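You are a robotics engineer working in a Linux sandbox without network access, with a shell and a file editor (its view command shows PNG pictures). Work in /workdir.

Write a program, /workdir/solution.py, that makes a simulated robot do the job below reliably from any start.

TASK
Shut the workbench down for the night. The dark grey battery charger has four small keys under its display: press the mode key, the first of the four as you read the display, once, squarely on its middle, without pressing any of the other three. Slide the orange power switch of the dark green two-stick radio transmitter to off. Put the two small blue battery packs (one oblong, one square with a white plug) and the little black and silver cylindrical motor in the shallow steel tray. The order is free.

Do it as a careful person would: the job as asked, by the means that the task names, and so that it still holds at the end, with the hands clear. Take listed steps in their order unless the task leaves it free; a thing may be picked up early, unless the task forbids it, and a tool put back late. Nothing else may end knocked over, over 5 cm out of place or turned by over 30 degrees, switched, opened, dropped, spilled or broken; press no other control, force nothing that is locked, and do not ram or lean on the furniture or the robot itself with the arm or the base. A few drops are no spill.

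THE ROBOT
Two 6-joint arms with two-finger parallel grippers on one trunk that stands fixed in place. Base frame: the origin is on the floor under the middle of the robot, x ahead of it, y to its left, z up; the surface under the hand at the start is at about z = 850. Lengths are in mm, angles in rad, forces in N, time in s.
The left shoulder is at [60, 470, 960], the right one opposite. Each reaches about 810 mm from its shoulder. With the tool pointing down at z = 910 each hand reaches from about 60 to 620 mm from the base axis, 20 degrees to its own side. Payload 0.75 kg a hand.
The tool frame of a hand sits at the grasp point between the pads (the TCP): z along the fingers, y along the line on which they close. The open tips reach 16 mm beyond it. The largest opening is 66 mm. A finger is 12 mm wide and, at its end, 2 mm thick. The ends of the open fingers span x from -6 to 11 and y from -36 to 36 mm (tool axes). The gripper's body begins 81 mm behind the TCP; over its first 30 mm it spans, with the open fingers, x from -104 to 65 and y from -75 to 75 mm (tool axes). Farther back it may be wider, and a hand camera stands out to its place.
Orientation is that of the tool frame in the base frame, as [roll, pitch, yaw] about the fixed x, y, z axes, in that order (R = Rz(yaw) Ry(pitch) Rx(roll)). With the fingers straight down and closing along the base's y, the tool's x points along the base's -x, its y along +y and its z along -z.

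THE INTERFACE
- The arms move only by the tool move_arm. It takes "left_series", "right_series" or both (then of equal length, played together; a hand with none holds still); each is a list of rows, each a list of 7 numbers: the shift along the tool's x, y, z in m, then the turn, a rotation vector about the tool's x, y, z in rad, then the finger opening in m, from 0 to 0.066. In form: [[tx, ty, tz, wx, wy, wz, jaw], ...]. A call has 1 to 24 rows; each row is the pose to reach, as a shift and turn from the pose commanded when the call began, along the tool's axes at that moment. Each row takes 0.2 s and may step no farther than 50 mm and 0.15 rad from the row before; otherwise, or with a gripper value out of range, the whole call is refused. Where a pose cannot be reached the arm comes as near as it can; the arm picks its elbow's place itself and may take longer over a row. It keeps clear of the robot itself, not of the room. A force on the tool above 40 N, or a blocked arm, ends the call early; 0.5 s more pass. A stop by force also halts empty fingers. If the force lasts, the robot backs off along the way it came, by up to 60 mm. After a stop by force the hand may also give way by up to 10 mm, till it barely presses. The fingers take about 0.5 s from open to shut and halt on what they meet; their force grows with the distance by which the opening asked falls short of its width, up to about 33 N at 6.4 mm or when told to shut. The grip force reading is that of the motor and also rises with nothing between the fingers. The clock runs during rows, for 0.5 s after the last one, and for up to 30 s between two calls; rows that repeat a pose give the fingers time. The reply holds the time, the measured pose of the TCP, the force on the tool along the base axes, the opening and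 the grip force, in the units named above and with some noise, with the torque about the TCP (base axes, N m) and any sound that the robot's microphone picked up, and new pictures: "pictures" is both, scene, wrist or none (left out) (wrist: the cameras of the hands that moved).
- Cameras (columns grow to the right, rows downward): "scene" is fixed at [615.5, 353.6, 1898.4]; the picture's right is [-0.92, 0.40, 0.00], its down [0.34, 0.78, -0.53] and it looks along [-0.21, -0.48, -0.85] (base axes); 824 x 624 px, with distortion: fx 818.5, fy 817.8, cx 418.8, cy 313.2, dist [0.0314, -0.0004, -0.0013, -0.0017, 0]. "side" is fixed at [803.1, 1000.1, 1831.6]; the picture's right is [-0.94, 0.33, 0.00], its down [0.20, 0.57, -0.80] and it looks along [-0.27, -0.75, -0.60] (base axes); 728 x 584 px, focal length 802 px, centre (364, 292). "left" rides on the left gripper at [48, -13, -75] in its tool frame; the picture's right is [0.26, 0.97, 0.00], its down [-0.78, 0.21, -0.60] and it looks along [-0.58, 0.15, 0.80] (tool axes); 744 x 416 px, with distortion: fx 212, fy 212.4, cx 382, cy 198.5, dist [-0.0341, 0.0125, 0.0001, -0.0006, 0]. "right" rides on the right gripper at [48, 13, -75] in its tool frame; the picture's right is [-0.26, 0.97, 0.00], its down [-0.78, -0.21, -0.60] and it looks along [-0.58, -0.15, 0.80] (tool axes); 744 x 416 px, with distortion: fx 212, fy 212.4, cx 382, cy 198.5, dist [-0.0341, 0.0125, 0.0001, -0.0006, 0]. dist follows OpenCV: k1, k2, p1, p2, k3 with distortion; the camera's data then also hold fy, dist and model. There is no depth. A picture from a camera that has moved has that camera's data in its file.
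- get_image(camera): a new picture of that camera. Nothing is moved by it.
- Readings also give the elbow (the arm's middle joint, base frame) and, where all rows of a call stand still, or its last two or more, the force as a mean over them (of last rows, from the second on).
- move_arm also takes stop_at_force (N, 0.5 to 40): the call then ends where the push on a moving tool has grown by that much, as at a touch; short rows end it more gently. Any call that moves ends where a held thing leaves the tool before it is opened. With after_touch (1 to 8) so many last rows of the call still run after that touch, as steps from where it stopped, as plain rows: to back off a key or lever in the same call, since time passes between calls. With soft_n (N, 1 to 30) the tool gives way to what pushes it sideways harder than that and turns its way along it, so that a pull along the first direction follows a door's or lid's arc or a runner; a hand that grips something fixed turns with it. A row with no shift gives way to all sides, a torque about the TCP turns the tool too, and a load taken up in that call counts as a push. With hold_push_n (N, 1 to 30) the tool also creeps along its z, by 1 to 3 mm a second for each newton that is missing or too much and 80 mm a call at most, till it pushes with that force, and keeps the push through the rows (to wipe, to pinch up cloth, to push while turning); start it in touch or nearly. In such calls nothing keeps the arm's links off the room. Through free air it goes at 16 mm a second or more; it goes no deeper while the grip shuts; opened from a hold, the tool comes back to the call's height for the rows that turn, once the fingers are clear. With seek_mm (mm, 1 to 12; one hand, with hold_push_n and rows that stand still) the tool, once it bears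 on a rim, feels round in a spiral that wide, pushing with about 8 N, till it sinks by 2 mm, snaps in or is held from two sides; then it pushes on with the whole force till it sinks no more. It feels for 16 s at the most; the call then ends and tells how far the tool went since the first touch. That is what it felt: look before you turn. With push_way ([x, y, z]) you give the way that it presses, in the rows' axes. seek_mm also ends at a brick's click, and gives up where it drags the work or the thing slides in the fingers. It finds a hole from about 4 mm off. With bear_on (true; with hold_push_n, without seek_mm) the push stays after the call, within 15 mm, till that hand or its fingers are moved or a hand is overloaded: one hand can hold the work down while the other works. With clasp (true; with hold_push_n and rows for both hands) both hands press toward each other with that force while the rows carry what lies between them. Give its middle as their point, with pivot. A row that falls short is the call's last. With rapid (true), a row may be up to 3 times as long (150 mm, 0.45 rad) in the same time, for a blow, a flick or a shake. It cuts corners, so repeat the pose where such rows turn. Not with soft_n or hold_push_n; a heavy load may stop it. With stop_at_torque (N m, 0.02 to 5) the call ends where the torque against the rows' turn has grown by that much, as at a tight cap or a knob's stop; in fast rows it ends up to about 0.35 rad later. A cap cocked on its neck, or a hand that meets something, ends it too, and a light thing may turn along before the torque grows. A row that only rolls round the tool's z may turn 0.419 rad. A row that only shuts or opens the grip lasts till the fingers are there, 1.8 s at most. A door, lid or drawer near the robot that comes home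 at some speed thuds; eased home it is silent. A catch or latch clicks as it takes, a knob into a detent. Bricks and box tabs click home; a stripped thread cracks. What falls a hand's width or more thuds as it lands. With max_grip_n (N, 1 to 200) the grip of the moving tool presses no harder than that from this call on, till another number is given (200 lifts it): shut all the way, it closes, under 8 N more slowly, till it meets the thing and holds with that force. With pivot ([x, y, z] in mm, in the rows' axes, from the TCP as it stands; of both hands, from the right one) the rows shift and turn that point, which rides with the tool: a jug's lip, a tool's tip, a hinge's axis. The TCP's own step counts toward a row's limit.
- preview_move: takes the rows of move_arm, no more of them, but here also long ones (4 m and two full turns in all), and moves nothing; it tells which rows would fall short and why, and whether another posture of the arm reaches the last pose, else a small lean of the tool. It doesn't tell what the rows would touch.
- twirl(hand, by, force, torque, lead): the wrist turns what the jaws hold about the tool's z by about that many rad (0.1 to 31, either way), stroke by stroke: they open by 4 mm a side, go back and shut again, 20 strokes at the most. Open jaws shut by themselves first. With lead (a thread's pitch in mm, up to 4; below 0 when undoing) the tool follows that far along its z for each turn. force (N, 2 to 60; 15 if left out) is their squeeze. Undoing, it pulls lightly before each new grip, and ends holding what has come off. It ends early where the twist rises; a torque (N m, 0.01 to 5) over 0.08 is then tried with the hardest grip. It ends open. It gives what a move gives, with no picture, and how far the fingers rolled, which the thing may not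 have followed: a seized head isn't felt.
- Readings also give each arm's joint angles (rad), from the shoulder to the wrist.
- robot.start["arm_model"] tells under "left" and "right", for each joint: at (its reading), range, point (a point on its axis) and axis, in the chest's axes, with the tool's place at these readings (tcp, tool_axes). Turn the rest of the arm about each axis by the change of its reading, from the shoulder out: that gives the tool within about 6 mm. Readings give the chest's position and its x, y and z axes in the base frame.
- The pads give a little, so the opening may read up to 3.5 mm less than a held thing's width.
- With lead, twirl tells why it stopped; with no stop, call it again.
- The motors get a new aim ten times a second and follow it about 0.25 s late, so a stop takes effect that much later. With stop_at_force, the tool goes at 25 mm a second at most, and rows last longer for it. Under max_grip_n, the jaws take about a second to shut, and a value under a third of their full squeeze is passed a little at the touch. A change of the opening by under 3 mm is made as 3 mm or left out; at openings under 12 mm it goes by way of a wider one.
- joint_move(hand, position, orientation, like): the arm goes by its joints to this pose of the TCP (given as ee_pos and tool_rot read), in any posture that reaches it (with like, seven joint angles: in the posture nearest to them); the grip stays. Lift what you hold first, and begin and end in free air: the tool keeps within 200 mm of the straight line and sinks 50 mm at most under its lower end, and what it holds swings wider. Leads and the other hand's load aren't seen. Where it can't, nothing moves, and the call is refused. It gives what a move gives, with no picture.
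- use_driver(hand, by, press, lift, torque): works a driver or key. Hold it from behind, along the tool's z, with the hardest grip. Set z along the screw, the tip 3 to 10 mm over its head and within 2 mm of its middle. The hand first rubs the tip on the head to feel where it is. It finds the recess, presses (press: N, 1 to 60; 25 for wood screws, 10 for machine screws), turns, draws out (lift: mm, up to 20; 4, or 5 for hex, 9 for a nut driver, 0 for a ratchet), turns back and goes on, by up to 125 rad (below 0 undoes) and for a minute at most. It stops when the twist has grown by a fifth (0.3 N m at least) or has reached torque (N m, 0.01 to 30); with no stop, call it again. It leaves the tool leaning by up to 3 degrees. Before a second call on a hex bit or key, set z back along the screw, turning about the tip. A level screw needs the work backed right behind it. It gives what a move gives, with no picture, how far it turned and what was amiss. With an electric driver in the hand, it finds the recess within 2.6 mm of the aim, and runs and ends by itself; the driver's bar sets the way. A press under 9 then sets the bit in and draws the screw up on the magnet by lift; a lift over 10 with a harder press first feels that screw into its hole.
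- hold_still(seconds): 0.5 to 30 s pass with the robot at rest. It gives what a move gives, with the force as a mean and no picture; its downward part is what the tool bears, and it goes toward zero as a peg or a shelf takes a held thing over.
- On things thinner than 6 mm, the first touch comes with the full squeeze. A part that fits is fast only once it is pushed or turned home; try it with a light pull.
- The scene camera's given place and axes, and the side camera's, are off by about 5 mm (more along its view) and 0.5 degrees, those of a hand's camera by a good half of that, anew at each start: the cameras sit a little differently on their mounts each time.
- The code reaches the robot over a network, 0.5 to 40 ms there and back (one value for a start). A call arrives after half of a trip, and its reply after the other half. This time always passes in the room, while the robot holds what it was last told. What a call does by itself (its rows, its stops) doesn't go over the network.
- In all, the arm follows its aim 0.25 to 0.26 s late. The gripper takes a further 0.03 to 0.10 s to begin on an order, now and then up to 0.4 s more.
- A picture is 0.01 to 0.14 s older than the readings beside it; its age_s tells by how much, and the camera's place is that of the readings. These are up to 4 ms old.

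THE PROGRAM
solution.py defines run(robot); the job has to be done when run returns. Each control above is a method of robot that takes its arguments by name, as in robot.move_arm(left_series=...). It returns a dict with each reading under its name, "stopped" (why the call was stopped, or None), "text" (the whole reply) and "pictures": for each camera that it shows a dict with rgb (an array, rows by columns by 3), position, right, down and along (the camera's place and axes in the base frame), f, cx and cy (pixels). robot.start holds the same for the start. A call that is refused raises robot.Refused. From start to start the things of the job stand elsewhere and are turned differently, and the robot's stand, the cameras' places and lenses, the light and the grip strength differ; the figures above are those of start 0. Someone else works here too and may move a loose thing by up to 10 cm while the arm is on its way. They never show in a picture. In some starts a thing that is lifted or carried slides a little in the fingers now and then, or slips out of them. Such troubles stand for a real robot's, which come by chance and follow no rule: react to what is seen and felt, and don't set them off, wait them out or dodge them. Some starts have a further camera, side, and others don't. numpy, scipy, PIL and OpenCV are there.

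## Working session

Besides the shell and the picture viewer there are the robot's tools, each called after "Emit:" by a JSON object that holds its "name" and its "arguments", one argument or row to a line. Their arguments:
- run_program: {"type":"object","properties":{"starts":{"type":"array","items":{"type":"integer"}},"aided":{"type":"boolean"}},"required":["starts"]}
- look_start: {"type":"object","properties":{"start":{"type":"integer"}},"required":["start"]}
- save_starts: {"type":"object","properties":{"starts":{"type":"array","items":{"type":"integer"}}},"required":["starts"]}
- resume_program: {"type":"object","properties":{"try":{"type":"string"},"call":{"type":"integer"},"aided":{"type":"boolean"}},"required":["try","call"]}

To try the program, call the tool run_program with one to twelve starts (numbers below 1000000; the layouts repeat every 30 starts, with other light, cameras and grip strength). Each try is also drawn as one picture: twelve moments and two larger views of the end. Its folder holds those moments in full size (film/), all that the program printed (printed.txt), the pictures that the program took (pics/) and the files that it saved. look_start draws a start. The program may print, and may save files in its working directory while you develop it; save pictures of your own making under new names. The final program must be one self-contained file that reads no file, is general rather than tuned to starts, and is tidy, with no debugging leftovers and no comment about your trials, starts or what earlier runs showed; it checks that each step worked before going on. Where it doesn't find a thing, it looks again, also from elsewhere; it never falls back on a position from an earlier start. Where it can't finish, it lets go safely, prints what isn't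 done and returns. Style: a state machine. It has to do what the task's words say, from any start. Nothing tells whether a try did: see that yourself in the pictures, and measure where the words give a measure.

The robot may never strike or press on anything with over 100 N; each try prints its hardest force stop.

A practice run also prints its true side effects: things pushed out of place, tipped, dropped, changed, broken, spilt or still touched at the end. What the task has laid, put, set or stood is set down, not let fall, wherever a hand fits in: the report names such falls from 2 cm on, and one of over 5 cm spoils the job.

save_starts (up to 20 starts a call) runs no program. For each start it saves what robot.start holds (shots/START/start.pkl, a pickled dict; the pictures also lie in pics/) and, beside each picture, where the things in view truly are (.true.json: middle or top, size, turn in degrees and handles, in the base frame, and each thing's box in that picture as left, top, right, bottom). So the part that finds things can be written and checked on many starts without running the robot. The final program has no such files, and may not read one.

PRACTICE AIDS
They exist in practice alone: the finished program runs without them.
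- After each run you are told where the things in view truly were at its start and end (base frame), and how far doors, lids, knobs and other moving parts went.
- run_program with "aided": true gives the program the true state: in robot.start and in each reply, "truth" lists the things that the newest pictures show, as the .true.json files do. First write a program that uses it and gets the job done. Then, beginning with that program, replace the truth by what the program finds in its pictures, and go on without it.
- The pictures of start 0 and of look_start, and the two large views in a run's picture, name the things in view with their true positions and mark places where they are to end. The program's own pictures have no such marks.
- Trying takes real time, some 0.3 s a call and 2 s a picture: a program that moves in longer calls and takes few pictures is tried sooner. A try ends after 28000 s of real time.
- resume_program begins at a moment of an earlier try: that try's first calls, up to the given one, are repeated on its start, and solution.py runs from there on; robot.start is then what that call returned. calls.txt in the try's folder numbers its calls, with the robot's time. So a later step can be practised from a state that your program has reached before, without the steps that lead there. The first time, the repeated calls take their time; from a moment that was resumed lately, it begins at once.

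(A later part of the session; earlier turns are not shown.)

```bash
cd /workdir/dev; cat p6_*.py; cat tail.py
```

```text
# ---------------------------------------------------------------------------------------------- the job

# Place of the TCP, then heading, lean and roll in degrees, for the right hand; the left one mirrors them.
SURVEY = [(280, -330, 1110, 0, 0, 0), (300, -130, 1110, 50, 10, 30), (390, -30, 1115, 70, 25, 110),
          (520, -160, 1115, 20, 38, 145), (370, -290, 1150, -5, 25, 0), (430, -480, 1115, 30, 15, -60),
          (560, -330, 1120, 25, 42, -145)]
PARKED = (260, -600, 1130, -30, 0, 0)
NEAR_BENCH, FAR_BENCH = (np.array([420, -50]), (200, 520)), (np.array([700, -50]), (170, 520))
WAYS = [-UP, np.array([0.4, 0.4, -1]), np.array([0.4, -0.4, -1]), np.array([-0.3, 0, -1])]
SHAPES = {"tray": TRAY, "transmitter": TRANSMITTER, **ITEMS}
ATTEMPTS, TIME_LIMIT = 6, 1200


class Job:
    """The state machine: each state is a method that does one step, checks it, and returns the next state."""

    def __init__(self, robot):
        self.robot, self.room = robot, Room()
        self.arms = [Arm(robot, side, self.room) for side in ("right", "left")]
        self.calibration = Calibration(self.arms)
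        self.fits, self.not_charger = {}, []
        self.attempts = dict.fromkeys(["survey", *ITEMS, "switch", "key"], 0)
        self.done, self.carried, self.set_in = set(), set(), set()
        self.task = self.grasp = self.delivery = self.trail = self.plan = self.panel = self.car = None
        self.way_out, self.floor = None, MAT_Z + 3

    def run(self):
        after_trouble = {self.recover: self.let_go, self.let_go: self.choose, self.finish: None}
        state = self.choose
        while state:
            try:
                state = state()
            except (Trouble, self.robot.Refused) as trouble:
                print(f"{self.task}: {trouble}")
                state = after_trouble.get(state, self.recover)
        left = [task for task in self.attempts if task not in self.done]
        print("Not done: " + ", ".join(left) if left else "The workbench is shut down.")

    # ------------------------------------------------------------------ moving and looking

    def station(self, x, y, z, heading, lean, roll, **options):
        mirror = 1 if self.arm.side == "right" else -1
        R = tool_frame(deg(heading * mirror), deg(lean), deg(roll * mirror))
        self.arm.travel(self.arm.chain.inverse(R, np.array([x, y * mirror, z])), **options)

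    def use(self, arm):
        """Works with this arm from now on, with the other one out of the way."""
        if arm is not self.arm:
            self.station(*PARKED)
            self.arm = arm

    def glance(self):
        view = self.arm.view()
        self.calibration.add(view, 8)
        self.room.carve(view)
        return view

    def look(self, point, distance, way, arms=None):
        """Brings a hand camera to bear on a point."""
        plans = [(*plan_look(arm, point, distance, way), arm) for arm in arms or self.arms]
        q, cost, arm = min(plans, key=lambda plan: plan[1] + 15 * (plan[2] is not self.arm))
        if np.isinf(cost):
            raise Trouble("no safe place to look from")
        self.use(arm)
        arm.jaw = OPEN
        arm.travel(q, pictures="wrist")
        return self.glance()

    def note(self, name, fit):
        self.fits[name] = fit
        self.room.note(name, fit, SHAPES[name].boxes)

    def in_tray(self, places, margin=0.0):
        return (np.abs(self.fits["tray"].to_own(places)[..., :2]) < TRAY_INSIDE / 2 + margin).all(-1)

    def open_to(self, name):
        """Where a thing may lie: not where another one is known to be."""
        def allowed(places):
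            good = np.ones(places.shape[:-1], bool)
            if name in ITEMS:
                good &= away_from(places, [self.fits[n].position for n in ITEMS if n != name and n in self.fits], 16)
                if "transmitter" in self.fits:
                    good &= (np.abs(self.fits["transmitter"].to_own(places)[..., :2] - [-18, 0]) > [75, 86]).any(-1)
                if "tray" in self.fits and name == "motor":
                    good &= ~self.in_tray(places, 6)
            return good
        return allowed

    def still_there(self, name, view):
        """Tells whether the view shows a thing about where it was, and notes its exact place."""
        old, shape = self.fits[name], SHAPES[name]
        new = shape.settle([view], old)
        moved = np.linalg.norm(new.position - old.position)
        same = moved < 13 and new.score > (max(shape.least, 0.72 * old.score) if moved > 4 else 0.7 * shape.least)
        if same:
            self.note(name, new)
        return same

    def relocate(self, name):
        """Finds a thing in a close view: near its last place, or else wherever a new round of looks shows it."""
        for attempt, way in enumerate(WAYS):
            if attempt == 2 or name not in self.fits:
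                self.take_stock(self.tour(8), [name])
            if name not in self.fits:
                continue
            for _ in range(2):
                last = self.fits[name].position
                view = self.look(last, 210, way)
                fit = spot({name: SHAPES[name]}, [view], last, 150, self.open_to(name)).get(name)
                if fit is None:
                    break
                self.note(name, fit)
                if np.linalg.norm(fit.position - last) < 40:
                    self.room.update()
                    return view
        raise Trouble(f"the {name} is not to be seen")

    def tour(self, search):
        """Views of the whole bench from both hands."""
        views = []
        for arm in self.arms[::-1]:
            self.use(arm)
            arm.jaw = OPEN
            for station in SURVEY:
                self.station(*station, pictures="wrist")
                views.append(arm.view())
                self.calibration.add(views[-1], search)
        return views

    def take_stock(self, views, names):
        for group in (("tray", "transmitter"), ("square pack", "oblong pack"), ("motor",)):
            sought = {name: SHAPES[name] for name in group if name in names}
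            for name, fit in spot(sought, views, *NEAR_BENCH, self.open_to(group[0]), doubt=0.4).items():
                self.note(name, fit)

    def place_car(self):
        """The model car is tall and open, so that its hull is too rough to pass close by; its own shape is not."""
        self.car = CAR.settle(self.calibration.views, self.car)
        if self.car.score > CAR.least:
            self.room.fill("car", self.car.to_base(CAR_SURFACE))
        self.room.update()

    # ------------------------------------------------------------------ states: in general

    def choose(self):
        tasks = self.attempts if "survey" in self.done else ["survey"]
        waiting = [task for task in tasks if task not in self.done and self.attempts[task] < ATTEMPTS]
        if not waiting or self.arm.reply["t"] > TIME_LIMIT:
            return self.finish
        self.task = min(waiting, key=lambda task: self.attempts[task] // 3)
        self.attempts[self.task] += 1
        for arm in self.arms:
            arm.clicks = 0
        return {"survey": self.survey, "switch": self.find_switch, "key": self.find_key}.get(self.task, self.find_item)

    def survey(self):
        for arm in self.arms:
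            arm.anchor()
        views = self.tour(26)
        if self.calibration.polish() > 0.01:
            raise Trouble("the views of the bench don't agree")
        for view in views:
            self.room.carve(view)
        self.take_stock(views, SHAPES)
        self.car = CAR.pick(views, *FAR_BENCH)
        self.place_car()
        self.done.add("survey")
        return self.check_tray

    def recover(self):
        """Takes the hand, and what it still holds, back the way it came."""
        if self.way_out is not None:
            return self.leave_key
        if self.trail is not None and self.holds():
            self.arm.follow(self.trail[np.abs(self.trail - self.arm.q).max(1).argmin()::-1], 12, free=False)
        return self.let_go

    def let_go(self):
        """Opens the fingers, low over the bench if they hold something, and draws the hand back."""
        arm, laden, self.trail = self.arm, self.trail is not None, None
        if self.task == "key" and arm.clicks:
            self.done.add("key")
        if laden:
            place = arm.point(self.grasp.middle)
            below = np.r_[place[:2], BENCH_Z + ITEMS[self.task].height]
            self.note(self.task, Fit(below, self.fits[self.task].yaw, 0.0))
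            if self.holds():
                arm.shift(below - place, 10, free=False)
                arm.grip(arm.opening + 8)
        arm.draw_back(55)
        return self.check_tray if laden else self.choose

    def finish(self):
        self.station(*PARKED)

    # ------------------------------------------------------------------ states: packs and motor

    def check_tray(self):
        """Looks where the tray stands, and which of the things that the hand has carried lie in it."""
        view, found = self.relocate("tray"), {}
        middle, shapes = self.fits["tray"].position, {name: IN_TRAY[name] for name in self.carried}
        for attempt, way in enumerate(WAYS[:3]):
            if attempt and self.carried - set(found):
                view = self.look(middle, 190, way)
            found = spot(shapes, [view], middle, 70, lambda places: self.in_tray(places, -6), 0.9, found)
            found = {name: fit for name, fit in found.items()
                     if name in self.set_in or fit.score > 1.2 * shapes[name].least}
        for name, fit in found.items():
            self.fits[name] = fit
            self.room.note(name, fit, IN_TRAY[name].boxes)
        self.done = (self.done - self.carried) | set(found)
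        return self.choose

    def holds(self):
        return self.grasp.widths[0] - 4.5 < self.arm.opening < self.grasp.widths[1] + 2

    def last_item(self):
        return self.done.issuperset(set(ITEMS) - {self.task})

    def find_item(self):
        self.relocate(self.task)
        self.carried.discard(self.task)
        self.set_in.discard(self.task)
        return self.hover

    def hover(self):
        name, planned = self.task, self.fits[self.task]
        self.grasp = grasp = plan_fetch(self.arms, name, planned, self.fits["tray"], self.last_item())
        if grasp is None:
            self.look(planned.position, 200, WAYS[self.attempts[name] % len(WAYS)])
            raise Trouble("no clear way to take it to the tray")
        self.use(grasp.arm)
        self.arm.jaw = grasp.opening
        self.arm.travel(self.arm.posture(grasp.R, grasp.tcp - HOVER * grasp.R[:, 2]), pictures="wrist")
        if not self.still_there(name, self.glance()):
            raise Trouble("it is no longer where it was")
        now = self.fits[name]
        spin = turn(2, now.yaw - planned.yaw)
        grasp.R, grasp.tcp = spin @ grasp.R, now.position + spin @ (grasp.tcp - planned.position)
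        return self.take_hold

    def take_hold(self):
        arm, grasp = self.arm, self.grasp
        arm.home_in(grasp.R, grasp.tcp - 24 * grasp.R[:, 2], 2.0, pace=15)
        arm.line(grasp.R, grasp.tcp, 8, free=False)
        arm.grip(0)
        if not self.holds():
            width = arm.opening
            arm.grip(grasp.opening)
            raise Trouble(f"the fingers closed to {width:.0f} mm")
        self.carried.add(self.task)
        self.trail = arm.straight(grasp.R, grasp.tcp + CARRY * UP)
        arm.follow(self.trail, 10)
        return self.carry

    def carry(self):
        arm, tray = self.arm, self.fits["tray"]
        R, tcp = arm.chain.forward(arm.q)
        tcp[2] = self.grasp.tcp[2] + CARRY
        self.delivery = plan_delivery(self.grasp, R, tcp, tray, self.last_item())
        if self.delivery is None:
            raise Trouble("no way into the tray from here")
        self.trail = np.vstack([self.trail, self.delivery.path])
        arm.follow(self.delivery.path, 22, pictures="wrist")
        if match([arm.view()], TRAY.layers, tray.position, 4, TRAY.cell, [tray.yaw]).score < 0.8 * TRAY.least:
            raise Trouble("the tray is no longer where it was")
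        return self.set_down

    def set_down(self):
        arm, R, tcp = self.arm, self.delivery.R, self.delivery.tcp
        arm.home_in(R, tcp + (CARRY - 6) * UP, 2.0)
        arm.line(R, tcp - UP, 7, free=False)
        if not self.holds():
            raise Trouble("it is no longer between the fingers")
        arm.grip(arm.opening + 8)
        self.trail = None
        self.set_in.add(self.task)
        spin = R @ self.grasp.R.T
        old = self.fits[self.task]
        self.note(self.task, Fit(tcp + R @ self.grasp.middle, old.yaw + np.arctan2(spin[1, 0], spin[0, 0]), old.score))
        arm.line(R, tcp + CARRY * UP, 10)
        return self.check_tray

    # ------------------------------------------------------------------ states: transmitter

    def knob_place(self, view):
        radio = self.fits["transmitter"]
        knob = KNOB.settle([view], Fit(radio.to_base([-33, 0, 3.5]), radio.yaw, 0))
        if knob.score < KNOB.least:
            raise Trouble("the switch is not to be seen")
        return radio.to_own(knob.position)

    def find_switch(self):
        knob = self.knob_place(self.relocate("transmitter"))
        if knob[0] < SWITCH_OFF + 1.2:
            self.done.add("switch")
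            return self.choose
        plans = [(*plan_slide(arm, self.fits["transmitter"], knob), arm) for arm in self.arms]
        self.plan, cost, arm = min(plans, key=lambda plan: plan[1])
        if np.isinf(cost):
            raise Trouble("it is out of reach")
        self.use(arm)
        return self.slide_switch

    def slide_switch(self):
        arm, planned = self.arm, self.fits["transmitter"]
        R, start, end = self.plan
        arm.travel(arm.posture(R, start + HOVER * UP), pictures="wrist")
        if not self.still_there("transmitter", self.glance()):
            raise Trouble("the transmitter is no longer where it was")
        radio = self.fits["transmitter"]
        start, end = (radio.to_base(planned.to_own(place)) for place in (start, end))
        arm.grip(0)
        arm.home_in(R, start + 12 * UP, 1.5, pace=15)
        arm.home_in(R, start, 1.0, pace=6)
        arm.line(R, end + 4 * unit(end - start), 4, free=False)
        arm.line(R, start + 4 * UP, 10)
        arm.line(R, start + HOVER * UP, 20)
        return self.choose

    # ------------------------------------------------------------------ states: charger

    def find_key(self):
        others = [*(fit.position for fit in (self.car, *self.fits.values())), *self.not_charger[-2:]]
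        self.panel = CHARGER.search(self.calibration.views, *FAR_BENCH, lambda places: away_from(places, others, 95))
        arm = min(self.arms, key=lambda a: np.linalg.norm(a.chain.shoulder - self.panel.position))
        for way in WAYS:
            past_car = unit((self.car.position - self.panel.position) * [0, 1, 0])
            middle = self.panel.to_base(on_panel(1.5 * KEY_PITCH, 0))
            view = self.look(middle, 200, way - 2 * key_normal(self.panel) + 1.2 * past_car, [arm])
            if (near := CHARGER.search([view], self.panel.position, 30)).score > CHARGER_PLAIN:
                self.panel = CHARGER.settle([view], near)
                return self.plan_key
            if (farther := CHARGER.search([view], self.panel.position, 130)).score > CHARGER_PLAIN:
                self.panel = farther
        self.not_charger.append(self.panel.position)
        raise Trouble("the keys are not to be seen")

    def plan_key(self):
        self.room.fill("charger", self.panel.to_base(CHARGER_SURFACE))
        self.place_car()
        self.plan = plan_press(self.arm, self.panel, self.open_side(), self.floor)
        if self.plan is None:
            raise Trouble("there is no clear way to it")
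        return self.aim_at_key

    def open_side(self):
        """The way (1 or -1) in which the waist turns the hand from the key away from the car."""
        return np.sign(np.cross(*(fit.position - self.arm.chain.shoulder for fit in (self.car, self.panel)))[2])

    def sight_panel(self, views):
        """Finds the keys anew in close views, at the distance at which their pattern has the right size."""
        rough = CHARGER.settle(views, self.panel)
        ray = unit(rough.position - views[-1].position)
        fits = [match(views, CHARGER.layers, rough.position + farther * ray, 1.5, CHARGER.cell,
                      rough.yaw + deg(np.arange(-1, 1.1, 0.5))) for farther in range(-8, 9, 2)]
        best = max(fits, key=lambda fit: fit.score)
        if best.score < CHARGER.least:
            raise Trouble("the keys are not to be seen from close by")
        weights = [max(fit.score - 0.8 * best.score, 0) for fit in fits]
        self.panel = Fit(np.average([fit.position for fit in fits], 0, weights), best.yaw, best.score)

    def over_key(self):
        """Where the fingertips are from the middle of the key."""
        return self.arm.point(press_corner(self.plan, self.panel)) - key_middle(self.panel)

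    def near_key(self, offset, **options):
        self.arm.nudge(self.plan, press_corner(self.plan, self.panel), key_middle(self.panel) + offset, **options)

    def aim_at_key(self):
        """Swings in over the key, looks, and brings the fingertips right above its middle by small steps."""
        arm = self.arm
        stages = key_stages(arm.posture(self.plan, press_place(self.plan, self.panel)), self.open_side())
        arm.grip(0)
        arm.travel(stages[0])
        self.way_out = stages[0]
        arm.ease(stages[1], 1, pictures="wrist")
        first = arm.view()
        self.sight_panel([first])
        self.near_key(min(KEY_STAGES[-1][1], self.over_key()[2] - 2) * UP, pictures="wrist")
        self.sight_panel([first, arm.view()])
        for _ in range(5):
            offset = self.over_key()
            if offset[2] < 9 or np.hypot(*offset[:2]) < 1.0:
                break
            self.near_key(offset * [0.25, 0.25, 1] - 2 * UP)
        return self.press_key if np.hypot(*self.over_key()[:2]) < 1.7 else self.leave_key

    def press_key(self):
        """One even stroke well beyond the key; it goes deeper only as long as no click is heard."""
        for stroke in (self.over_key()[2] + 14, 8, 8):
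            if not self.arm.clicks:
                self.arm.sink(stroke, 5)
        if not self.arm.clicks:
            self.floor += 3  # the gripper's body may have met the mat first
        return self.leave_key

    def leave_key(self):
        arm, way_out, self.way_out = self.arm, self.way_out, None
        for _ in range(3):
            if self.over_key()[2] < 12:
                with suppress(Stopped):
                    arm.unload()
        arm.ease(way_out, -1)
        if not arm.clicks:
            raise Trouble("it has not clicked")
        if arm.clicks > 1:
            print("The mode key clicked more than once: check the charger's mode.")
        self.done.add("key")
        return self.check_tray


def run(robot):
    Job(robot).run()


import pickle as _pk, time as _tm, traceback as _tb, builtins as _bi
np.set_printoptions(legacy='1.25',precision=1,suppress=True,linewidth=170)
SKIP=[]; MAXREC=4; STATE={'ev':[]}; _P=[]
def print(*a):
    _bi.print('[%d]'%(len(_P[0].log)-1),*[np.array(x) if isinstance(x,tuple) else '%.3f'%x if isinstance(x,(float,np.floating)) else x for x in a])
Fit.__repr__=lambda f:'%s %.0f %.2f'%(f.position,np.degrees(f.yaw),f.score)
class _Log:
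    def __init__(s,robot): s._r=robot; s.start=robot.start; s.Refused=robot.Refused; s.log=[('start',{},robot.start)]
    def __getattr__(s,n):
        def f(**kw):
            r=getattr(s._r,n)(**kw); s.log.append((n,kw,r))
            if 'job' in STATE: STATE.setdefault('errs',{})[len(s.log)-1]=[a.error for a in STATE['job'].arms]
            if r.get('stopped'): print('STOP',r['stopped'][:200])
            for l in r['text'].split('\n'):
                if 'sound' in l or 'micro' in l or 'heard' in l: print(l[:200])
            return r
        return f
def _trace(name):
    f=getattr(Job,name)
    def g(s,*a,**k):
        STATE['ev'].append((len(_P[0].log)-1,name,s.task,dict(fits={n:(x.position,x.yaw,x.score) for n,x in s.fits.items()},panel=s.panel and (s.panel.position,s.panel.yaw,s.panel.score),plan=s.plan,err=[x.error for x in s.arms],grasp=s.grasp and (s.grasp.arm.side,s.grasp.R,s.grasp.tcp,s.grasp.cost),deliv=s.delivery and (s.delivery.R,s.delivery.tcp,s.delivery.cost))))
        if name=='recover':
            STATE['n']=STATE.get('n',0)+1
            if STATE['n']>MAXREC: raise KeyError('dev abort')
        return f(s,*a,**k)
    setattr(Job,name,g)
for _n in 'survey choose recover let_go finish find_item hover take_hold carry set_down check_tray find_switch slide_switch find_key plan_key aim_at_key press_key leave_key'.split():
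    if hasattr(Job,_n): _trace(_n)
def _after(name,say):
    f=getattr(Job,name)
    def g(s,*a,**k):
        r=f(s,*a,**k); x=say(s,r,*a)
        if x: print(*x)
        return r
    g.__name__=name; setattr(Job,name,g)
_own=lambda s:s.over_key()@turn(2,s.panel.yaw)@turn(1,-PANEL_SLOPE)
_after('knob_place',lambda s,r,v:('knob',r[:2]))
_after('sight_panel',lambda s,r,v:len(v)>1 and ('panel',s.panel))
_after('aim_at_key',lambda s,r:('aim',s.over_key(),(s.arm.q*100).round().astype(int)))
_after('press_key',lambda s,r:('press',_own(s)))
_after('still_there',lambda s,r,n,v:not r and ('moved',n))
_after('check_tray',lambda s,r:len(s.carried)==3 and ('in tray',*('%s %.2f'%(n[:3],s.fits[n].score) for n in s.carried&s.done)))
def run(robot):
    p=_Log(robot); _P[:]=[p]; t=_tm.process_time(); j=STATE['job']=Job(p); j.done|=set(SKIP)
    try: j.run()
    except Exception: print(_tb.format_exc()[-1200:])
    finally:
        del STATE['job']; STATE['err']=[a.error for a in j.arms]; STATE['free']=np.packbits(j.room.free)
        print('cpu %.0f'%(_tm.process_time()-t)); _pk.dump((p.log,STATE),open('log.pkl','wb'))
```

```bash
cd /workdir/dev; cat p4_*.py
```

```text
# ---------------------------------------------------------------------------------------------- finding things

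def disc(middle, radius):
    angle = np.linspace(0, 2 * np.pi, 24, endpoint=False)
    return np.array(middle, float) + radius * np.c_[np.cos(angle), np.sin(angle), 0 * angle]


def roller(start, end, radius):
    """A cylinder that lies along x."""
    return np.vstack([disc((0, 0, x), radius) for x in (start, end)])[:, ::-1]


@dataclass
class Fit:
    """Where a stencil fits best, and how well (1 at best)."""
    position: np.ndarray
    yaw: float
    score: float

    def to_base(self, points):
        return self.position + np.asarray(points, float) @ turn(2, self.yaw).T

    def to_own(self, points):
        return (points - self.position) @ turn(2, self.yaw)


def stencil(patches, yaw, eye, cell, half):
    """Convex patches, each painted 1, 0 or -1, as an eye sees them on the level plane through their origin."""
    picture = np.zeros((2 * half + 1,) * 2, np.float32)
    for corners, value in patches:
        points = corners @ turn(2, yaw).T
        flat = (eye + (points - eye) * (eye[2] / (eye[2] - points[:, 2:])))[:, :2] / cell + half
        cv2.fillConvexPoly(picture, cv2.convexHull(np.rint(flat * 16).astype(np.int32)), float(value), shift=4)
    return picture / np.where(picture > 0, max((picture > 0).sum(), 1), max((picture < 0).sum(), 1)).astype(np.float32)


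def match(views, layers, middle, reach, cell, yaws, allowed=None):
    """Slides and turns a stencil over the level plane round middle; all its layers have to agree with their cues.

    Over a wide reach the stencil is drawn as from straight above, over a short one as each view sees it.
    The score is that of the part in sight.
    """
    half = int(1.35 * max(np.linalg.norm(c, axis=1).max() for _, patches in layers for c, _ in patches) / cell)
    cues = sorted({cue for cue, _ in layers})
    steps = [np.arange(-n, n + 1) * cell for n in (np.ones(2) * reach / cell).astype(int) + half]
    plane = middle + np.stack([*np.meshgrid(*steps), np.zeros((len(steps[1]), len(steps[0])))], -1)
    inner = np.s_[half:-half, half:-half]
    evidence, weights = [], 0
    for view in views:
        at = view.project(plane)
        weight = sample(view.clear, at) * view.sharpness(plane)
        weights, flat = weights + weight, np.array([sample(view.cues()[cue], at) for cue in cues]) * weight
        if np.max(reach) <= 40:
            evidence.append((view.position - middle, flat))
        else:
            evidence = [(1e6 * UP, flat + sum(earlier for _, earlier in evidence))]
    evidence = [(eye, dict(zip(cues, np.float32(flat / (weights + 0.005))))) for eye, flat in evidence]
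    usable = True if allowed is None else allowed(plane[inner])
    best = Fit(middle, 0.0, 0.0)
    for yaw in yaws:
        score = usable * np.prod([np.maximum(sum(
            cv2.matchTemplate(flat[cue], stencil(patches, yaw, eye, cell, half), cv2.TM_CCORR)
            for eye, flat in evidence), 0) for cue, patches in layers], axis=0) ** (1 / len(layers))
        at = np.unravel_index(score.argmax(), score.shape)
        if score[at] > best.score:
            best, (row, column) = Fit(plane[inner][at], yaw, float(score[at])), at
    if best.score:
        used = sum(np.abs(stencil(patches, best.yaw, evidence[0][0], cell, half)) for _, patches in layers)
        seen = (weights / (weights + 0.005))[row:row + 2 * half + 1, column:column + 2 * half + 1]
        best.score /= max(np.average(seen, weights=used), 0.4)
    return best


@dataclass
class Shape:
    """A thing's looks and the boxes that it fills, round a point at the given height over the bench."""
    height: float
    layers: list
    least: float
    boxes: tuple = ()
    grips: tuple = ()
    from_afar: list = None
    cell: float = 0.5
    step: float = deg(15)
    width: float = 16

    def search(self, views, middle, reach, allowed=None):
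        """The likeliest place in a wide area."""
        return match(views, self.from_afar or self.layers, np.r_[middle[:2], BENCH_Z + self.height], reach, 1.5,
                     np.arange(0, 2 * np.pi, self.step), allowed)

    def pick(self, views, middle, reach):
        """The best of the four likeliest places in a wide area."""
        rough = []
        for _ in range(4):
            rough.append(self.search(views, middle, reach, lambda at: away_from(at, [f.position for f in rough], 50)))
        return max((self.settle(views, fit, True) for fit in rough), key=lambda fit: fit.score)

    def settle(self, views, fit, any_way=False, allowed=None):
        """The exact place near a rough one, from the views that show it largest."""
        views = sorted(views, key=lambda view: -view.sharpness(fit.position) * view.sees(fit.position)[0])[:8]
        yaws = np.arange(0, 2 * np.pi, self.step) if any_way else fit.yaw + self.step * np.arange(-2, 3)
        fit = match(views, self.layers, fit.position, max(14, 26 * self.cell), 2 * self.cell, yaws, allowed)
        return match(views, self.layers, fit.position, 4, self.cell, fit.yaw + self.step * np.linspace(-0.8, 0.8, 13),
                     allowed)


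def outline(middle, size, band=4):
    return [(block(middle, np.add(size, (2 * band, 2 * band, 0))), -1), (block(middle, size), 1)]


def on_panel(u, v, rise=0.0):
    """Points of the charger's sloping panel: u along the keys and v up the slope from the mode key's middle."""
    u, v, rise = np.broadcast_arrays(u, v, rise)
    return np.stack([v, -u, rise], -1) @ turn(1, -PANEL_SLOPE).T


def panel_patch(left, right, low, high):
    return on_panel([left, right, right, left], [low, low, high, high])


def key_square(number, half):
    return panel_patch(KEY_PITCH * number - half, KEY_PITCH * number + half, -half, half)


def key_frames(*numbers):
    """The lines printed round the charger's keys: red for the mode key, green for the last one."""
    return [(key_square(n, half), value) for half, value in ((10.4, -1), (8.4, 1), (7.1, -1), (5, 0)) for n in numbers]


PANEL_SLOPE, KEY_PITCH, KEY_RISE = deg(25.7), 18.1, 2.7
CHARGER = Shape(
    32.5, [("red print", key_frames(0)), ("green print", key_frames(3)), ("print", key_frames(0, 1, 2, 3))], 0.06,
    from_afar=[("red print", [(panel_patch(-18, 45, -10, 18), -1), (key_square(0, 8.5), 1)]),
               ("green print", [(panel_patch(9, 72, -10, 18), -1), (key_square(3, 8.5), 1)]),
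               ("print", [(panel_patch(-22, 76, -12, 18), -1), (panel_patch(-9, 63, -13, 18), 1)]),
               ("print", [(panel_patch(-22, 76, 22, 46), -1), (panel_patch(-6, 61, 29, 42), 1)]),
               ("grey", [(panel_patch(-30, 80, -12, 24), 1)]),
               ("ground", [(block((-42, -27, -30), (16, 100, 0)), 1), (block((42, -27, 0), (112, 116, 0)), -1)])],
    cell=0.25, step=deg(6))
CHARGER_PLAIN = 0.14  # the score from afar at which there is no doubt
CHARGER_SURFACE = np.vstack([box_surface((42, -27, -20), (126, 126, 24), 4),
                             box_surface((80, -27, 8), (50, 126, 32), 4),
                             on_panel(*combinations(np.arange(-36, 90, 4), np.arange(-20, 62, 4)))])


def car_parts(grow):
    """The model car's wheels, chassis and front bumper, each made larger all round."""
    wheel = roller(-11 - grow, 11 + grow, 29 + grow)[:, [1, 0, 2]]
    parts = [*(wheel + hub for hub in CAR_HUBS), *(block(at, np.add(size, 2 * grow)) for at, size in CAR_BOXES[:2])]
    return [part @ CAR_ROLL.T for part in parts]


# The car stands askew on a post. Its boxes are the chassis, the bumpers, the battery, and its strap and plugs.
CAR_ROLL, CAR_HUBS = turn(0, deg(15)), np.stack(combinations([-74, 74], [-53, 53], [0]), 1)
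CAR_BOXES = [((4, 4, 14), (235, 50, 30)), ((-118, 3, 10), (14, 84, 20)), ((126, 4, 14), (10, 84, 20)),
             ((23, 8, 36), (36, 50, 24)), ((25, 70, 35), (30, 64, 6)), ((1, 55, 21), (8, 22, 8)),
             ((25, 37, -13), (12, 12, 30))]
CAR_OUTLINE = "ground", [(part, value) for grow, value in ((12, 1), (0, -1)) for part in car_parts(grow)]
CAR = Shape(102, [CAR_OUTLINE, ("blue", outline((-80, -6, 22), (20, 26, 12), 10))], 0.25, from_afar=[CAR_OUTLINE],
            cell=1.0, step=deg(6))
WHEEL = np.array([(x, y, z) for x, y, z in zip(*combinations(range(-28, 29, 4), range(-9, 10, 3), range(-28, 29, 4)))
                  if np.hypot(x, z) < 28.5])
CAR_SURFACE = np.vstack([np.vstack([*(WHEEL + hub for hub in CAR_HUBS), *(box_surface(*box, 4) for box in CAR_BOXES)])
                         @ CAR_ROLL.T, box_surface((2, 11, -49), (16, 16, 100), 4),
                         box_surface((2, 11, -94), (70, 70, 10), 4)])

# The transmitter's origin lies midway between its sticks; the switch slides along x, and is off far from them.
SWITCH_ON, SWITCH_OFF, KNOB_SIZE = -28.5, -38.5, np.array([9.0, 12.0, 7.0])
KNOB = Shape(42, [("orange", outline((0, 0, 0), KNOB_SIZE, 3))], 0.5, cell=0.25)
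TRANSMITTER_FACE = [
    *(("pale", [(disc((0, y, 0), radius), value) for radius, value in ((33, -1), (28, 1), (22, -1), (12, 0))])
      for y in (-46.5, 46.5)),
    ("orange", outline((-33, 0, 3), (20, 12, 0), 14))]
TRANSMITTER = Shape(
    38.5, TRANSMITTER_FACE, 0.3,
    boxes=(((-18, 0, -19), (150, 172, 38)), ((70, 0, -15), (32, 96, 20)),
           ((0, -46.5, 18), (12, 12, 36)), ((0, 46.5, 18), (12, 12, 36))),
    from_afar=[*TRANSMITTER_FACE,
               ("ground", [(block((-18, 0, 0), (190, 210, 0)), 1), (block((-18, 0, 0), (146, 168, 0)), -1)])],
    step=deg(6))

TRAY_INSIDE, TRAY_FLOOR, TRAY_RIM = np.array([121.0, 76.0]), 2.0, 20.0
TRAY = Shape(
    10, [("steel", [(block((0, 0, 0), (140, 96, 20)), -1),
                    (np.vstack([block((0, 0, 10), (128, 84, 0)), block((0, 0, -10), (123, 78, 0))]), 1),
                    (block((0, 0, 0), (100, 56, 0)), 0)])], 0.6,
    boxes=(*(((x, 0, 0), (4, 84, 20)) for x in (-62.5, 62.5)), *(((0, y, 0), (129, 4, 20)) for y in (-40, 40))),
    cell=0.75, step=deg(6))


def motor_ring(x):
    return "red", [(block((x - 2, 0, 6.5), (13, 9, 0)), -1), (block((x, 0, 6.5), (5, 9, 0)), 0),
                   (block((x, 0, 6.5), (2, 9, 0)), 1)]


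# A grip is the direction in which the fingers close, the least and the greatest width there, and a cost.
ITEMS = {
    "square pack": Shape(
        5.5, [("blue", outline((0, 0, 0), (29.5, 20.5, 11)))], 0.45,
        boxes=(((0, 0, 0), (30, 21, 11)), ((0, 0, 2), (18, 41, 6))),
        grips=((0, 29.5, 30, 0), (np.pi / 2, 20, 41, 30)), width=21),
    "oblong pack": Shape(
        5, [("blue", [*outline((1.2, 0, 0), (35.5, 23, 10)), (block((4, 0, 5), (25, 19, 0)), 0),
                      (block((-17.5, 0, 0), (3, 18, 8)), 0)])], 0.45,
        boxes=(((0, 0, 0), (38, 23, 10)),),
        grips=((np.pi / 2, 23, 23, 0), (0, 38, 38, 8)), width=22),
    "motor": Shape(
        7.5, [("metal", [(roller(-15, 15, 11.5), -1), (roller(-10.5, 10.5, 7.5), 1),
                         (block((5.5, 0, 4), (4.5, 15, 6)), 0)]),
              ("metal", [(block((17, 0, 0), (7, 14, 0)), -1), (roller(13, 21, 2.5), 0), (roller(13, 20, 1), 1)]),
              motor_ring(5.5)], 0.4,
        boxes=(((0, 0, 0), (21, 15, 15)), ((15, 0, 0), (10, 3, 3))),
        grips=((np.pi / 2, 14, 16, 0), (0, 20, 41, 40)),
        from_afar=[("metal", [(roller(-14.5, 14.5, 11.5), -1), (roller(-10.5, 10.5, 7.5), 1)]),
                   ("ground", [(roller(-22, 22, 17), 1), (roller(-13.5, 13.5, 10), 0)])]),
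}
# On the tray's steel, the motor stands out by its red ring alone.
IN_TRAY = {**ITEMS, "motor": Shape(
    9.5, [motor_ring(0), ("steel", [(block((0, 0, 3), (16, 24, 0)), 1), (block((0, 0, 5), (6, 16, 0)), 0)])], 0.42,
    boxes=(((0, 0, 0), (32, 16, 15)),))}


def spot(shapes, views, middle, reach, allowed, doubt=1.0, known=()):
    """Finds those of the named shapes that lie in an area, each at a place of its own, besides the known ones."""
    found = dict(known)
    sought = {name: shape for name, shape in shapes.items() if name not in found}

    def find(shape):
        def vacant(places):
            return allowed(places) & away_from(places, [fit.position for fit in found.values()], shape.width)
        return shape.settle(views, shape.search(views, middle, reach, vacant), True, vacant)

    while sought:
        fits = {name: find(shape) for name, shape in sought.items()}
        name = max(fits, key=lambda n: fits[n].score)
        if fits[name].score >= doubt * sought.pop(name).least:
            found[name] = fits[name]
    return found
```

```bash
cd /workdir/dev; cat p5_*.py; ls -la ../runs/066_start78/pics | tail -8
```

```text
# ---------------------------------------------------------------------------------------------- planning

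HOVER, CARRY = 50.0, TRAY_RIM + 10
# Stages on the way to the key: by how much the waist stands turned aside, and how high the hand is.
KEY_STAGES = (0.13, 38), (0.01, 26), (0, 19)


def strain(q):
    """A cost for nearly stretched elbows, where friction shows as a large force."""
    return 40 * (short_of(0.8, q[..., 2]) + short_of(0.55, q[..., 2]))


def reachable(*postures):
    return np.flatnonzero(~np.isnan(sum(postures)).any(-1))


def plan_look(arm, point, distance, way):
    """The cheapest safe posture from which the hand camera sees a point along a certain way, and its cost."""
    heading, lean, roll, farther = combinations(deg(np.arange(-90, 91, 18)), deg(np.arange(0, 61, 12)),
                                                deg(np.arange(-180, 180, 20)), [1, 1.25, 1.6])
    R = tool_frame(heading, lean, roll)
    sight = R @ unit(PAD + [12, 0, 0] - arm.seat)
    q = arm.posture(R, point - R @ arm.seat - (distance * farther)[:, None] * sight)
    k = reachable(q)
    if not k.size:
        return None, np.inf
    gap = arm.clearance(q[k], hand_points(OPEN)[::2])
    ray = point - sight[k, None] * np.arange(60, 200, 10)[:, None]
    hidden = np.minimum(short_of(8, arm.room.distance(ray)), 12).sum(1)
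    cost = (angle_between(sight[k], way) + 40 * (farther[k] - 1) + 0.25 * hidden + 0.5 * strain(q[k])
            + 4 * np.abs(q[k] - arm.q).max(1) + 2 * short_of(35, gap) + np.where(gap < 18, np.inf, 0))
    return q[k[cost.argmin()]], cost.min()


@dataclass
class Grasp:
    """A pose in which the fingers stand on either side of an item; load and middle are the item in tool axes."""
    arm: Arm
    name: str
    R: np.ndarray
    tcp: np.ndarray
    widths: tuple
    opening: float
    load: np.ndarray
    middle: np.ndarray
    cost: float


def plan_grasps(arm, name, fit):
    """The ways in which an arm can take an item, the best first."""
    shape, grasps = ITEMS[name], []
    surface = fit.to_base(np.vstack([box_surface(*box, pitch=7) for box in shape.boxes]))
    flip, lean, tilt = combinations([0, np.pi], deg(np.arange(-36, 37, 6)), deg([-10, -5, 0, 5, 10]))
    for (direction, least, most, dislike), spare in ((grip, spare) for grip in shape.grips for spare in (16, 8)):
        R = turn(2, fit.yaw + direction + flip - np.pi / 2) @ turn(0, tilt) @ turn(1, np.pi - lean)
        tips, tcp = tip_points(most + spare), fit.position - R @ PAD
        lowest = (tips @ flipped(R))[..., 2].min(1) + tcp[:, 2]
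        tcp = tcp + R[..., 2] * ((fit.position[2] - shape.height + 1.5 - lowest) / R[:, 2, 2])[:, None]
        stages = [arm.posture(R, tcp + by) for by in (0, -HOVER * R[..., 2], CARRY * UP)]
        k = reachable(*stages)
        if not k.size:
            continue
        body = np.min([arm.clearance(q[k], hand_points(most + spare, -25), name) for q in stages], axis=0)
        fingers = arm.room.distance(tips @ flipped(R[k]) + tcp[k, None], name).min(1)
        uneven = most * np.sin(np.abs(tilt[k]))
        cost = (dislike + (16 - spare) + 0.3 * np.degrees(np.abs(lean[k])) + 4 * uneven + 2 * uneven ** 2
                + 2 * short_of(20, body) + 6 * short_of(4, fingers) + strain(stages[2][k])
                + 3 * np.abs(stages[1][k] - arm.q).max(1))
        grasps += [Grasp(arm, name, R[i], tcp[i], (least, most), most + spare, (surface - tcp[i]) @ R[i],
                         (fit.position - tcp[i]) @ R[i], c) for i, c in zip(k[body > 0], cost[body > 0])]
    return sorted(grasps, key=lambda grasp: grasp.cost)


@dataclass
class Delivery:
    """The path that carries an item to above a free place in the tray, and the pose in which it is let go."""
    path: np.ndarray
    R: np.ndarray
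    tcp: np.ndarray
    cost: float


def plan_delivery(grasp, R0, tcp0, tray, last):
    """From a pose at carrying height to the best place in the tray, with the item kept level; None if there is none.

    The middle of the tray is kept free for the last item.
    """
    arm, room = grasp.arm, grasp.arm.room
    spin, u, v = combinations(deg(np.arange(-180, 181, 15)), np.arange(-45, 46, 5.0), np.arange(-24, 25, 6.0))
    R = turn(2, spin) @ R0
    place = tray.to_base(np.c_[u, v, 0 * u])
    tcp = place - R @ grasp.middle
    tcp[:, 2] = grasp.tcp[2] + TRAY_FLOOR
    down, above = arm.posture(R, tcp), arm.posture(R, tcp + CARRY * UP)
    k = reachable(down, above)
    if not k.size:
        return None
    load, tips = (points @ flipped(R[k]) + tcp[k, None]
                  for points in (grasp.load, tip_points(grasp.widths[1] + 6)[::2]))
    margin = np.minimum(room.distance(load[:, ::2], grasp.name).min(1), room.distance(tips, grasp.name).min(1) + 2)
    aside = np.linalg.norm((load - tray.position)[..., :2], axis=-1).min(1)
    cost = (6 * short_of(6, margin) + 0.3 * short_of(12, margin) + 0.8 * short_of(0 if last else 28, aside)
            + 1.5 * np.abs(spin[k]) + strain(above[k]))
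    for i, c in sorted(zip(k[margin > 1], cost[margin > 1]), key=lambda pair: pair[1])[:60:2]:
        body = arm.clearance(down[i], hand_points(grasp.opening, -25), grasp.name)
        path = plan_carry(grasp, R0, tcp0, spin[i], tcp[i] + (CARRY - TRAY_FLOOR) * UP) if body > 8 else None
        if path is not None:
            return Delivery(path, R[i], tcp[i], c)
    return None


def plan_carry(grasp, R0, tcp0, spin, tcp1):
    """A level path for a held item: straight if that is clear, else round or, at last, over what is in the way."""
    arm = grasp.arm
    share = np.linspace(0, 1, 30)[:, None]
    R = turn(2, share[:, 0] * spin) @ R0
    start, end = tcp0 + R0 @ grasp.middle, tcp1 + R[-1] @ grasp.middle
    aside = np.cross(UP, unit(end - start + [1e-6, 0, 0]))
    for swerve, rise in ((0, 0), (35, 0), (-35, 0), (70, 0), (-70, 0), (110, 0), (-110, 0), (0, 18)):
        bow = np.sin(np.pi * share) ** 0.7 * (swerve * aside + rise * UP)
        path = arm.posture(R, start + share * (end - start) + bow - R @ grasp.middle)
        if np.isnan(path).any() or np.abs(np.diff(path, axis=0)).max() > 0.6:
            continue
        gaps = np.minimum(arm.clearance(path, hand_points(grasp.widths[1], -25), grasp.name) - 7,
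                          arm.clearance(path, np.vstack([grasp.load, tip_points(grasp.widths[1])]), grasp.name))
        if gaps.min() > min(7, gaps[0] - 1):
            return path
    return None


def plan_fetch(arms, name, fit, tray, last):
    """The grasp that makes taking an item and setting it in the tray easiest; None if there is none."""
    best, lowest = None, np.inf
    for arm in arms:
        failed = set()
        for grasp in plan_grasps(arm, name, fit)[:80]:
            slant = tuple(np.round(grasp.R[2], 2))
            if grasp.cost >= lowest or slant in failed:
                continue
            delivery = plan_delivery(grasp, grasp.R, grasp.tcp + CARRY * UP, tray, last)
            if delivery is None:
                failed.add(slant)
            elif grasp.cost + delivery.cost < lowest:
                best, lowest = grasp, grasp.cost + delivery.cost
                if delivery.cost < 18:
                    break
    return best


def plan_slide(arm, radio, knob):
    """Tool axes, and the places of the TCP before and after the closed fingertips have pushed the switch off."""
    lean, tilt, flip = combinations(deg(np.arange(-12, 25, 4)), deg(np.arange(-24, 25, 4)), [0, np.pi])
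    R = turn(2, radio.yaw) @ turn(0, tilt) @ tool_frame(0, lean, flip)
    edge = np.where(flip[:, None] == 0, [9.0, 0, TIP], [-2.0, 0, TIP])
    start, end = (radio.to_base([x + KNOB_SIZE[0] / 2, knob[1], 0]) + 4 * UP - np.einsum("nij,nj->ni", R, edge)
                  for x in (knob[0] + 6, SWITCH_OFF))
    stages = [arm.posture(R, tcp) for tcp in (start, end, start + HOVER * UP)]
    k = reachable(*stages)
    if not k.size:
        return None, np.inf
    body = np.min([arm.clearance(q[k], hand_points(0, -20)) for q in stages], axis=0)
    cost = (np.degrees(np.abs(lean[k]) + 0.6 * np.abs(tilt[k])) + 4 * flip[k] + 3 * short_of(18, body)
            + strain(stages[2][k]))
    i = k[cost.argmin()]
    return (R[i], start[i], end[i]), cost.min()


def key_normal(panel):
    return panel.to_base(on_panel(0, 0, 1)) - panel.position


def key_middle(panel):
    return panel.to_base(on_panel(0, 0, KEY_RISE))


def press_corner(R, panel):
    """The point of the closed fingertips that meets the key first."""
    return PAD - np.clip(8 * flipped(R) @ key_normal(panel), -1, 1) * [4.5, 1, 0]


def press_place(R, panel):
    """The place of the TCP at which the fingertips touch the middle of the mode key."""
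    return key_middle(panel) - np.einsum("...ij,...j->...i", R, press_corner(R, panel))


def key_stages(q, side):
    """The postures by which the outstretched arm swings in from one side, under what overhangs, to a posture."""
    return [q + [side * aside, -height / 940, -height / 2000, 0, 0, 0] for aside, height in KEY_STAGES]


def plan_press(arm, panel, side, floor):
    """Tool axes that meet the key as squarely as reach and surroundings allow; None if there are none.

    The hand leans, and it bounces least on the key if it does so along the line on which the fingers close.
    """
    normal, best, lowest = key_normal(panel), None, np.inf
    next_key = panel.to_base(on_panel(KEY_PITCH - 5.8, np.linspace(-5, 5, 5), KEY_RISE))
    for heading in panel.yaw + deg(np.arange(-60, 61, 3)):
        R = tool_frame(heading, *combinations(deg(np.arange(20, 69, 2)), deg(np.arange(-180, 180, 10))))
        R = R[np.abs(R[..., 0] @ normal) > 0.15]
        pressed = press_place(R, panel)
        q = arm.posture(R, pressed)
        k = reachable(q)
        if not k.size:
            continue
        R, stages = R[k], (q[k], *key_stages(q[k], side))
        gaps = np.min([arm.gaps(stage, hand_points(0, -40), floor=floor) for stage in stages], axis=0)
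        tips = tip_points(0) @ flipped(R) + pressed[k, None]
        beside = np.linalg.norm(tips[:, :, None] - next_key, axis=-1).min((1, 2))
        cost = (0.5 * angle_between(R[..., 2], -normal) + 60 * short_of(0.52, np.abs(R[..., 1] @ normal))
                + crowding(gaps) + 4 * short_of(12, gaps.min(1)) + 2 * short_of(8, beside) + strain(q[k])
                + np.where(gaps.min(1) > 2, 0, np.inf))
        if cost.min() < lowest:
            best, lowest = R[cost.argmin()], cost.min()
    return best
-rw-r--r-- 1 agent agent    271 Jan  1  1970 100_left.json
-rw-r--r-- 1 agent agent 449813 Jan  1  1970 100_left.png
-rw-r--r-- 1 agent agent    277 Jan  1  1970 113_left.json
-rw-r--r-- 1 agent agent 427046 Jan  1  1970 113_left.png
-rw-r--r-- 1 agent agent    276 Jan  1  1970 118_right.json
-rw-r--r-- 1 agent agent 502307 Jan  1  1970 118_right.png
-rw-r--r-- 1 agent agent    277 Jan  1  1970 128_right.json
-rw-r--r-- 1 agent agent 459102 Jan  1  1970 128_right.png
```

```bash
cd /workdir/runs/066_start78; head -3 calls.txt; sed -n 70,100p calls.txt; ls pics | tr '\n' ' '; ls film; cat pics/128_right.json; ls ../066_start81; free -m
```

```text
1 0.9 s joint_move
2 1.6 s joint_move
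3 3.6 s move_arm
70 227.0 s move_arm
71 228.7 s move_arm
72 234.5 s move_arm
73 239.8 s move_arm
74 242.0 s move_arm
75 244.3 s move_arm
76 247.0 s move_arm
77 248.7 s move_arm
78 250.3 s move_arm
79 251.7 s move_arm
80 253.0 s move_arm
81 255.6 s move_arm
82 257.3 s move_arm
83 259.0 s move_arm
84 261.5 s move_arm
85 263.4 s move_arm
86 267.0 s move_arm
87 284.0 s move_arm
88 288.9 s move_arm
89 291.0 s move_arm
90 293.5 s move_arm
91 301.8 s move_arm
92 304.3 s move_arm
93 306.4 s move_arm
94 312.0 s move_arm
95 313.1 s move_arm
96 316.4 s move_arm
97 320.6 s move_arm
98 322.6 s move_arm
000_left.json 000_left.png 000_right.json 000_right.png 000_scene.json 000_scene.png 000_side.json 000_side.png 004_left.json 004_left.png 006_left.json 006_left.png 010_left.json 010_left.png 014_left.json 014_left.png 016_left.json 016_left.png 018_left.json 018_left.png 019_left.json 019_left.png 024_right.json 024_right.png 025_right.json 025_right.png 030_right.json 030_right.png 034_right.json 034_right.png 036_right.json 036_right.png 038_right.json 038_right.png 039_right.json 039_right.png 041_right.json 041_right.png 043_right.json 043_right.png 044_right.json 044_right.png 051_right.json 051_right.png 060_right.json 060_right.png 061_right.json 061_right.png 062_right.json 062_right.png 068_right.json 068_right.png 074_right.json 074_right.png 076_right.json 076_right.png 077_right.json 077_right.png 083_right.json 083_right.png 089_right.json 089_right.png 093_right.json 093_right.png 100_left.json 100_left.png 113_left.json 113_left.png 118_right.json 118_right.png 128_right.json 128_right.png 00_0s.png
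01_19s.png
02_39s.png
03_52s.png
04_69s.png
05_116s.png
06_142s.png
07_171s.png
08_206s.png
09_235s.png
10_284s.png
11_323s.png
{"position": [729.2, -346.4, 954.9], "right": [-0.4554, -0.0854, -0.8862], "down": [-0.4875, 0.8569, 0.1678], "along": [0.745, 0.5085, -0.4318], "f": 212.0, "cx": 382.0, "cy": 198.5, "fy": 212.4, "dist": [-0.0341, 0.0125, 0.0001, -0.0006, 0], "model": "radial", "age_s": 0.051}calls.txt
film
film.png
log.pkl
pics
printed.txt
solution.py
               total        used        free      shared  buff/cache   available
Mem:            3987         351        3434          13         429        3636
Swap:              0           0           0
```

View /workdir/runs/066_start78/pics/128_right.png

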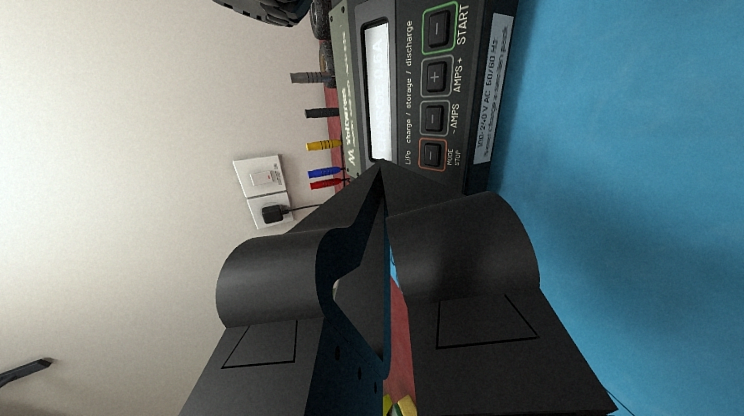

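```bash
cd /workdir/dev; cat rp.py r2.py | head -80; cat mk; ls
```

```text
import sys,pickle,glob,os,time,lib
for f in sorted(glob.glob('/workdir/dev/p[0-9]_*.py')): exec(compile(open(f).read(),f,'exec'))
np.set_printoptions(precision=1,suppress=True,linewidth=190)
from lib import show,grid
def rebuild(run,polish_at=14,cache=True):
    """arms, room, views (with .call) from a run's log"""
    log,ST=pickle.load(open(f'/workdir/runs/{run}/log.pkl','rb'))
    class Rb: start=log[0][2]
    room=Room(); arms={s:Arm(Rb,s,room) for s in ('right','left')}; V=[]
    if 'err' in ST:
        for a,e in zip(arms.values(),ST['err']): a.error=e
    for i,(n,kw,r) in enumerate(log[1:],1):
        for s,a in arms.items():
            if s+'_ee_pos' in r: a.take(r)
            if 'errs' in ST: a.error=ST['errs'].get(max(i+1,20),ST['err'])[s=='left']
            if s in (r.get('pictures') or {}): v=View(a,r['pictures'][s]); v.call=i; v.opening=a.opening; V.append(v)
    st=int(run.split('start')[1]); TT=lib.truth(st%30)
    if 'truth' in log[0][2]: TT.update({t['name']:t for t in log[0][2]['truth'] if 'centre' in t})
    return arms,room,V,TT,log,ST
def crop(v,P,r=30,n=240,gamma=1):
    u=v.project(np.array([P],float))[0]; k=r*212/((P-v.position)@v.axes[:,2])
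    M=np.array([[n/2/k,0,n/2-u[0]*n/2/k],[0,n/2/k,n/2-u[1]*n/2/k]]); im=cv2.warpAffine(v.rgb,M,(n,n),flags=cv2.INTER_CUBIC)
    return (255*(im/255.)**gamma).astype('u1'),M
def hmap(room,k=2):
    h=np.where(room.solid.any(2),(room.solid*np.arange(1,43)).max(2),0)[::-1,::-1]
    im=cv2.applyColorMap((h*6).astype('u1'),cv2.COLORMAP_TURBO)[:,:,::-1].copy(); im[h==0]=0
    return cv2.resize(im,None,fx=k,fy=k,interpolation=cv2.INTER_NEAREST)

def at(V,i): return [v for v in V if v.call==i][0]
def fits_at(ST,i): return {n:Fit(*f) for n,f in [e for e in ST['ev'] if e[0]<=i][-1][3]['fits'].items()}
Fit.__repr__=lambda f:'%s %.0f %.2f'%(f.position,np.degrees(f.yaw),f.score)
def survey(run):
    D=pickle.load(open(f'/workdir/dev/out/S_{run}.pkl','rb'))
    class Rb: start=D['start']
    room=Room(); arms={s:Arm(Rb,s,room) for s in ('right','left')}; V=[]
    for a,e in zip(arms.values(),D['err']): a.error=e
    for s,i,r in D['calls']:
        arms[s].take(r); v=View(arms[s],r['pictures'][s]); v.call=i; V.append(v)
    return arms,room,V,D['TT']
def surveys(): return sorted(f[2:-4] for f in os.listdir('/workdir/dev/out') if f.startswith('S_'))
from rp import *
def state(run):
    arms,room,V,TT,log,ST=rebuild(run)
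    call,_,_,e=[e for e in ST['ev'] if e[1]=='press_key'][-1]
    arm=arms['right']; arm.take(log[call][2]); P=Fit(*e['panel'])
    room.free=np.unpackbits(ST['free'])[:np.prod(room.SHAPE)].reshape(room.SHAPE)>0; room.hidden[:]=5
    sv=[v for v in V if v.call<20]
    car=CAR.pick(sv,*FAR_BENCH); room.fill('car',car.to_base(CAR_SURFACE)); room.fill('charger',P.to_base(CHARGER_SURFACE)); room.update()
    return arm,room,P,e['plan'],car
if __name__=='__main__':
    arm,room,P,R0,car=state(sys.argv[1]); c=arm.chain; n=key_normal(P)
    np.set_printoptions(precision=2)
    print(c.shoulder,c.upper,c.fore,c.hand,arm.q,'tool z',R0[:,2],'n',n,'key',key_middle(P),car)
    print('rows: lean; cols: heading; entries best gap/bend/angle')
    H=np.arange(-30,46,10); print('   ',*['%10d'%h for h in H])
    for lean in range(28,81,4):
        out=[]
        for h in H:
            R=tool_frame(deg(h),deg(lean),deg(np.arange(-180,180,10)))
            st=[arm.posture(R,press_place(R,P,*s)) for s in ((0,0),(0,11))]; k=reachable(*st)
            if not k.size: out.append('%10s'%'-'); continue
            g=np.min([arm.gaps(q[k],hand_points(0,-40)) for q in st],axis=0).min(1); i=g.argmax()
            out.append('%3d/%.1f/%2d'%(g[i],st[0][k[i],2],angle_between(R[k[i],:,2],-n)))
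        print('%3d'%lean,*out)
#!/bin/sh
cd /workdir/dev; cat p[1-6]_*.py tail.py > ../solution.py; python -c "import ast;ast.parse(open('/workdir/solution.py').read())"
base2.py
c1.py
e1.py
ed.py
ev.py
ex3.py
gap.py
hk.py
hk.sh
k1.py
k2.py
k3.py
lib.py
m1.py
m2.py
m3.py
m4.py
m5.py
m6.py
m7.py
mk
mkx.py
model.py
n1.py
n10.py
n2.py
n3.py
n4.py
n5.py
n6.py
n7.py
n8.py
n9.py
o1.py
o2.py
o3.py
o4.py
o5.py
o6.py
o7.py
o8.py
old
out
p1_geom.py
p2_cam.py
p3_arm.py
p4_find.py
p5_plan.py
p6_job.py
q1.py
q10.py
q11.py
q12.py
q13.py
q14.py
q15.py
q16.py
q17.py
q18.py
q2.py
q3.py
q4.py
q5.py
q6.py
q7.py
q8.py
q9.py
r1.py
r2.py
r3.py
r4.py
r5.py
r6.py
reg.py
rp.py
s1.py
s2.py
s3.py
s4.py
s5.py
sheet.py
t1.py
t2.py
t4.py
t5.py
t6.py
t7.py
t8.py
tail.py
var.sh
x1.py
xb1.py
xb2.py
xb3.py
xb4.py
xb5.py
xb7.py
xb8.py
```

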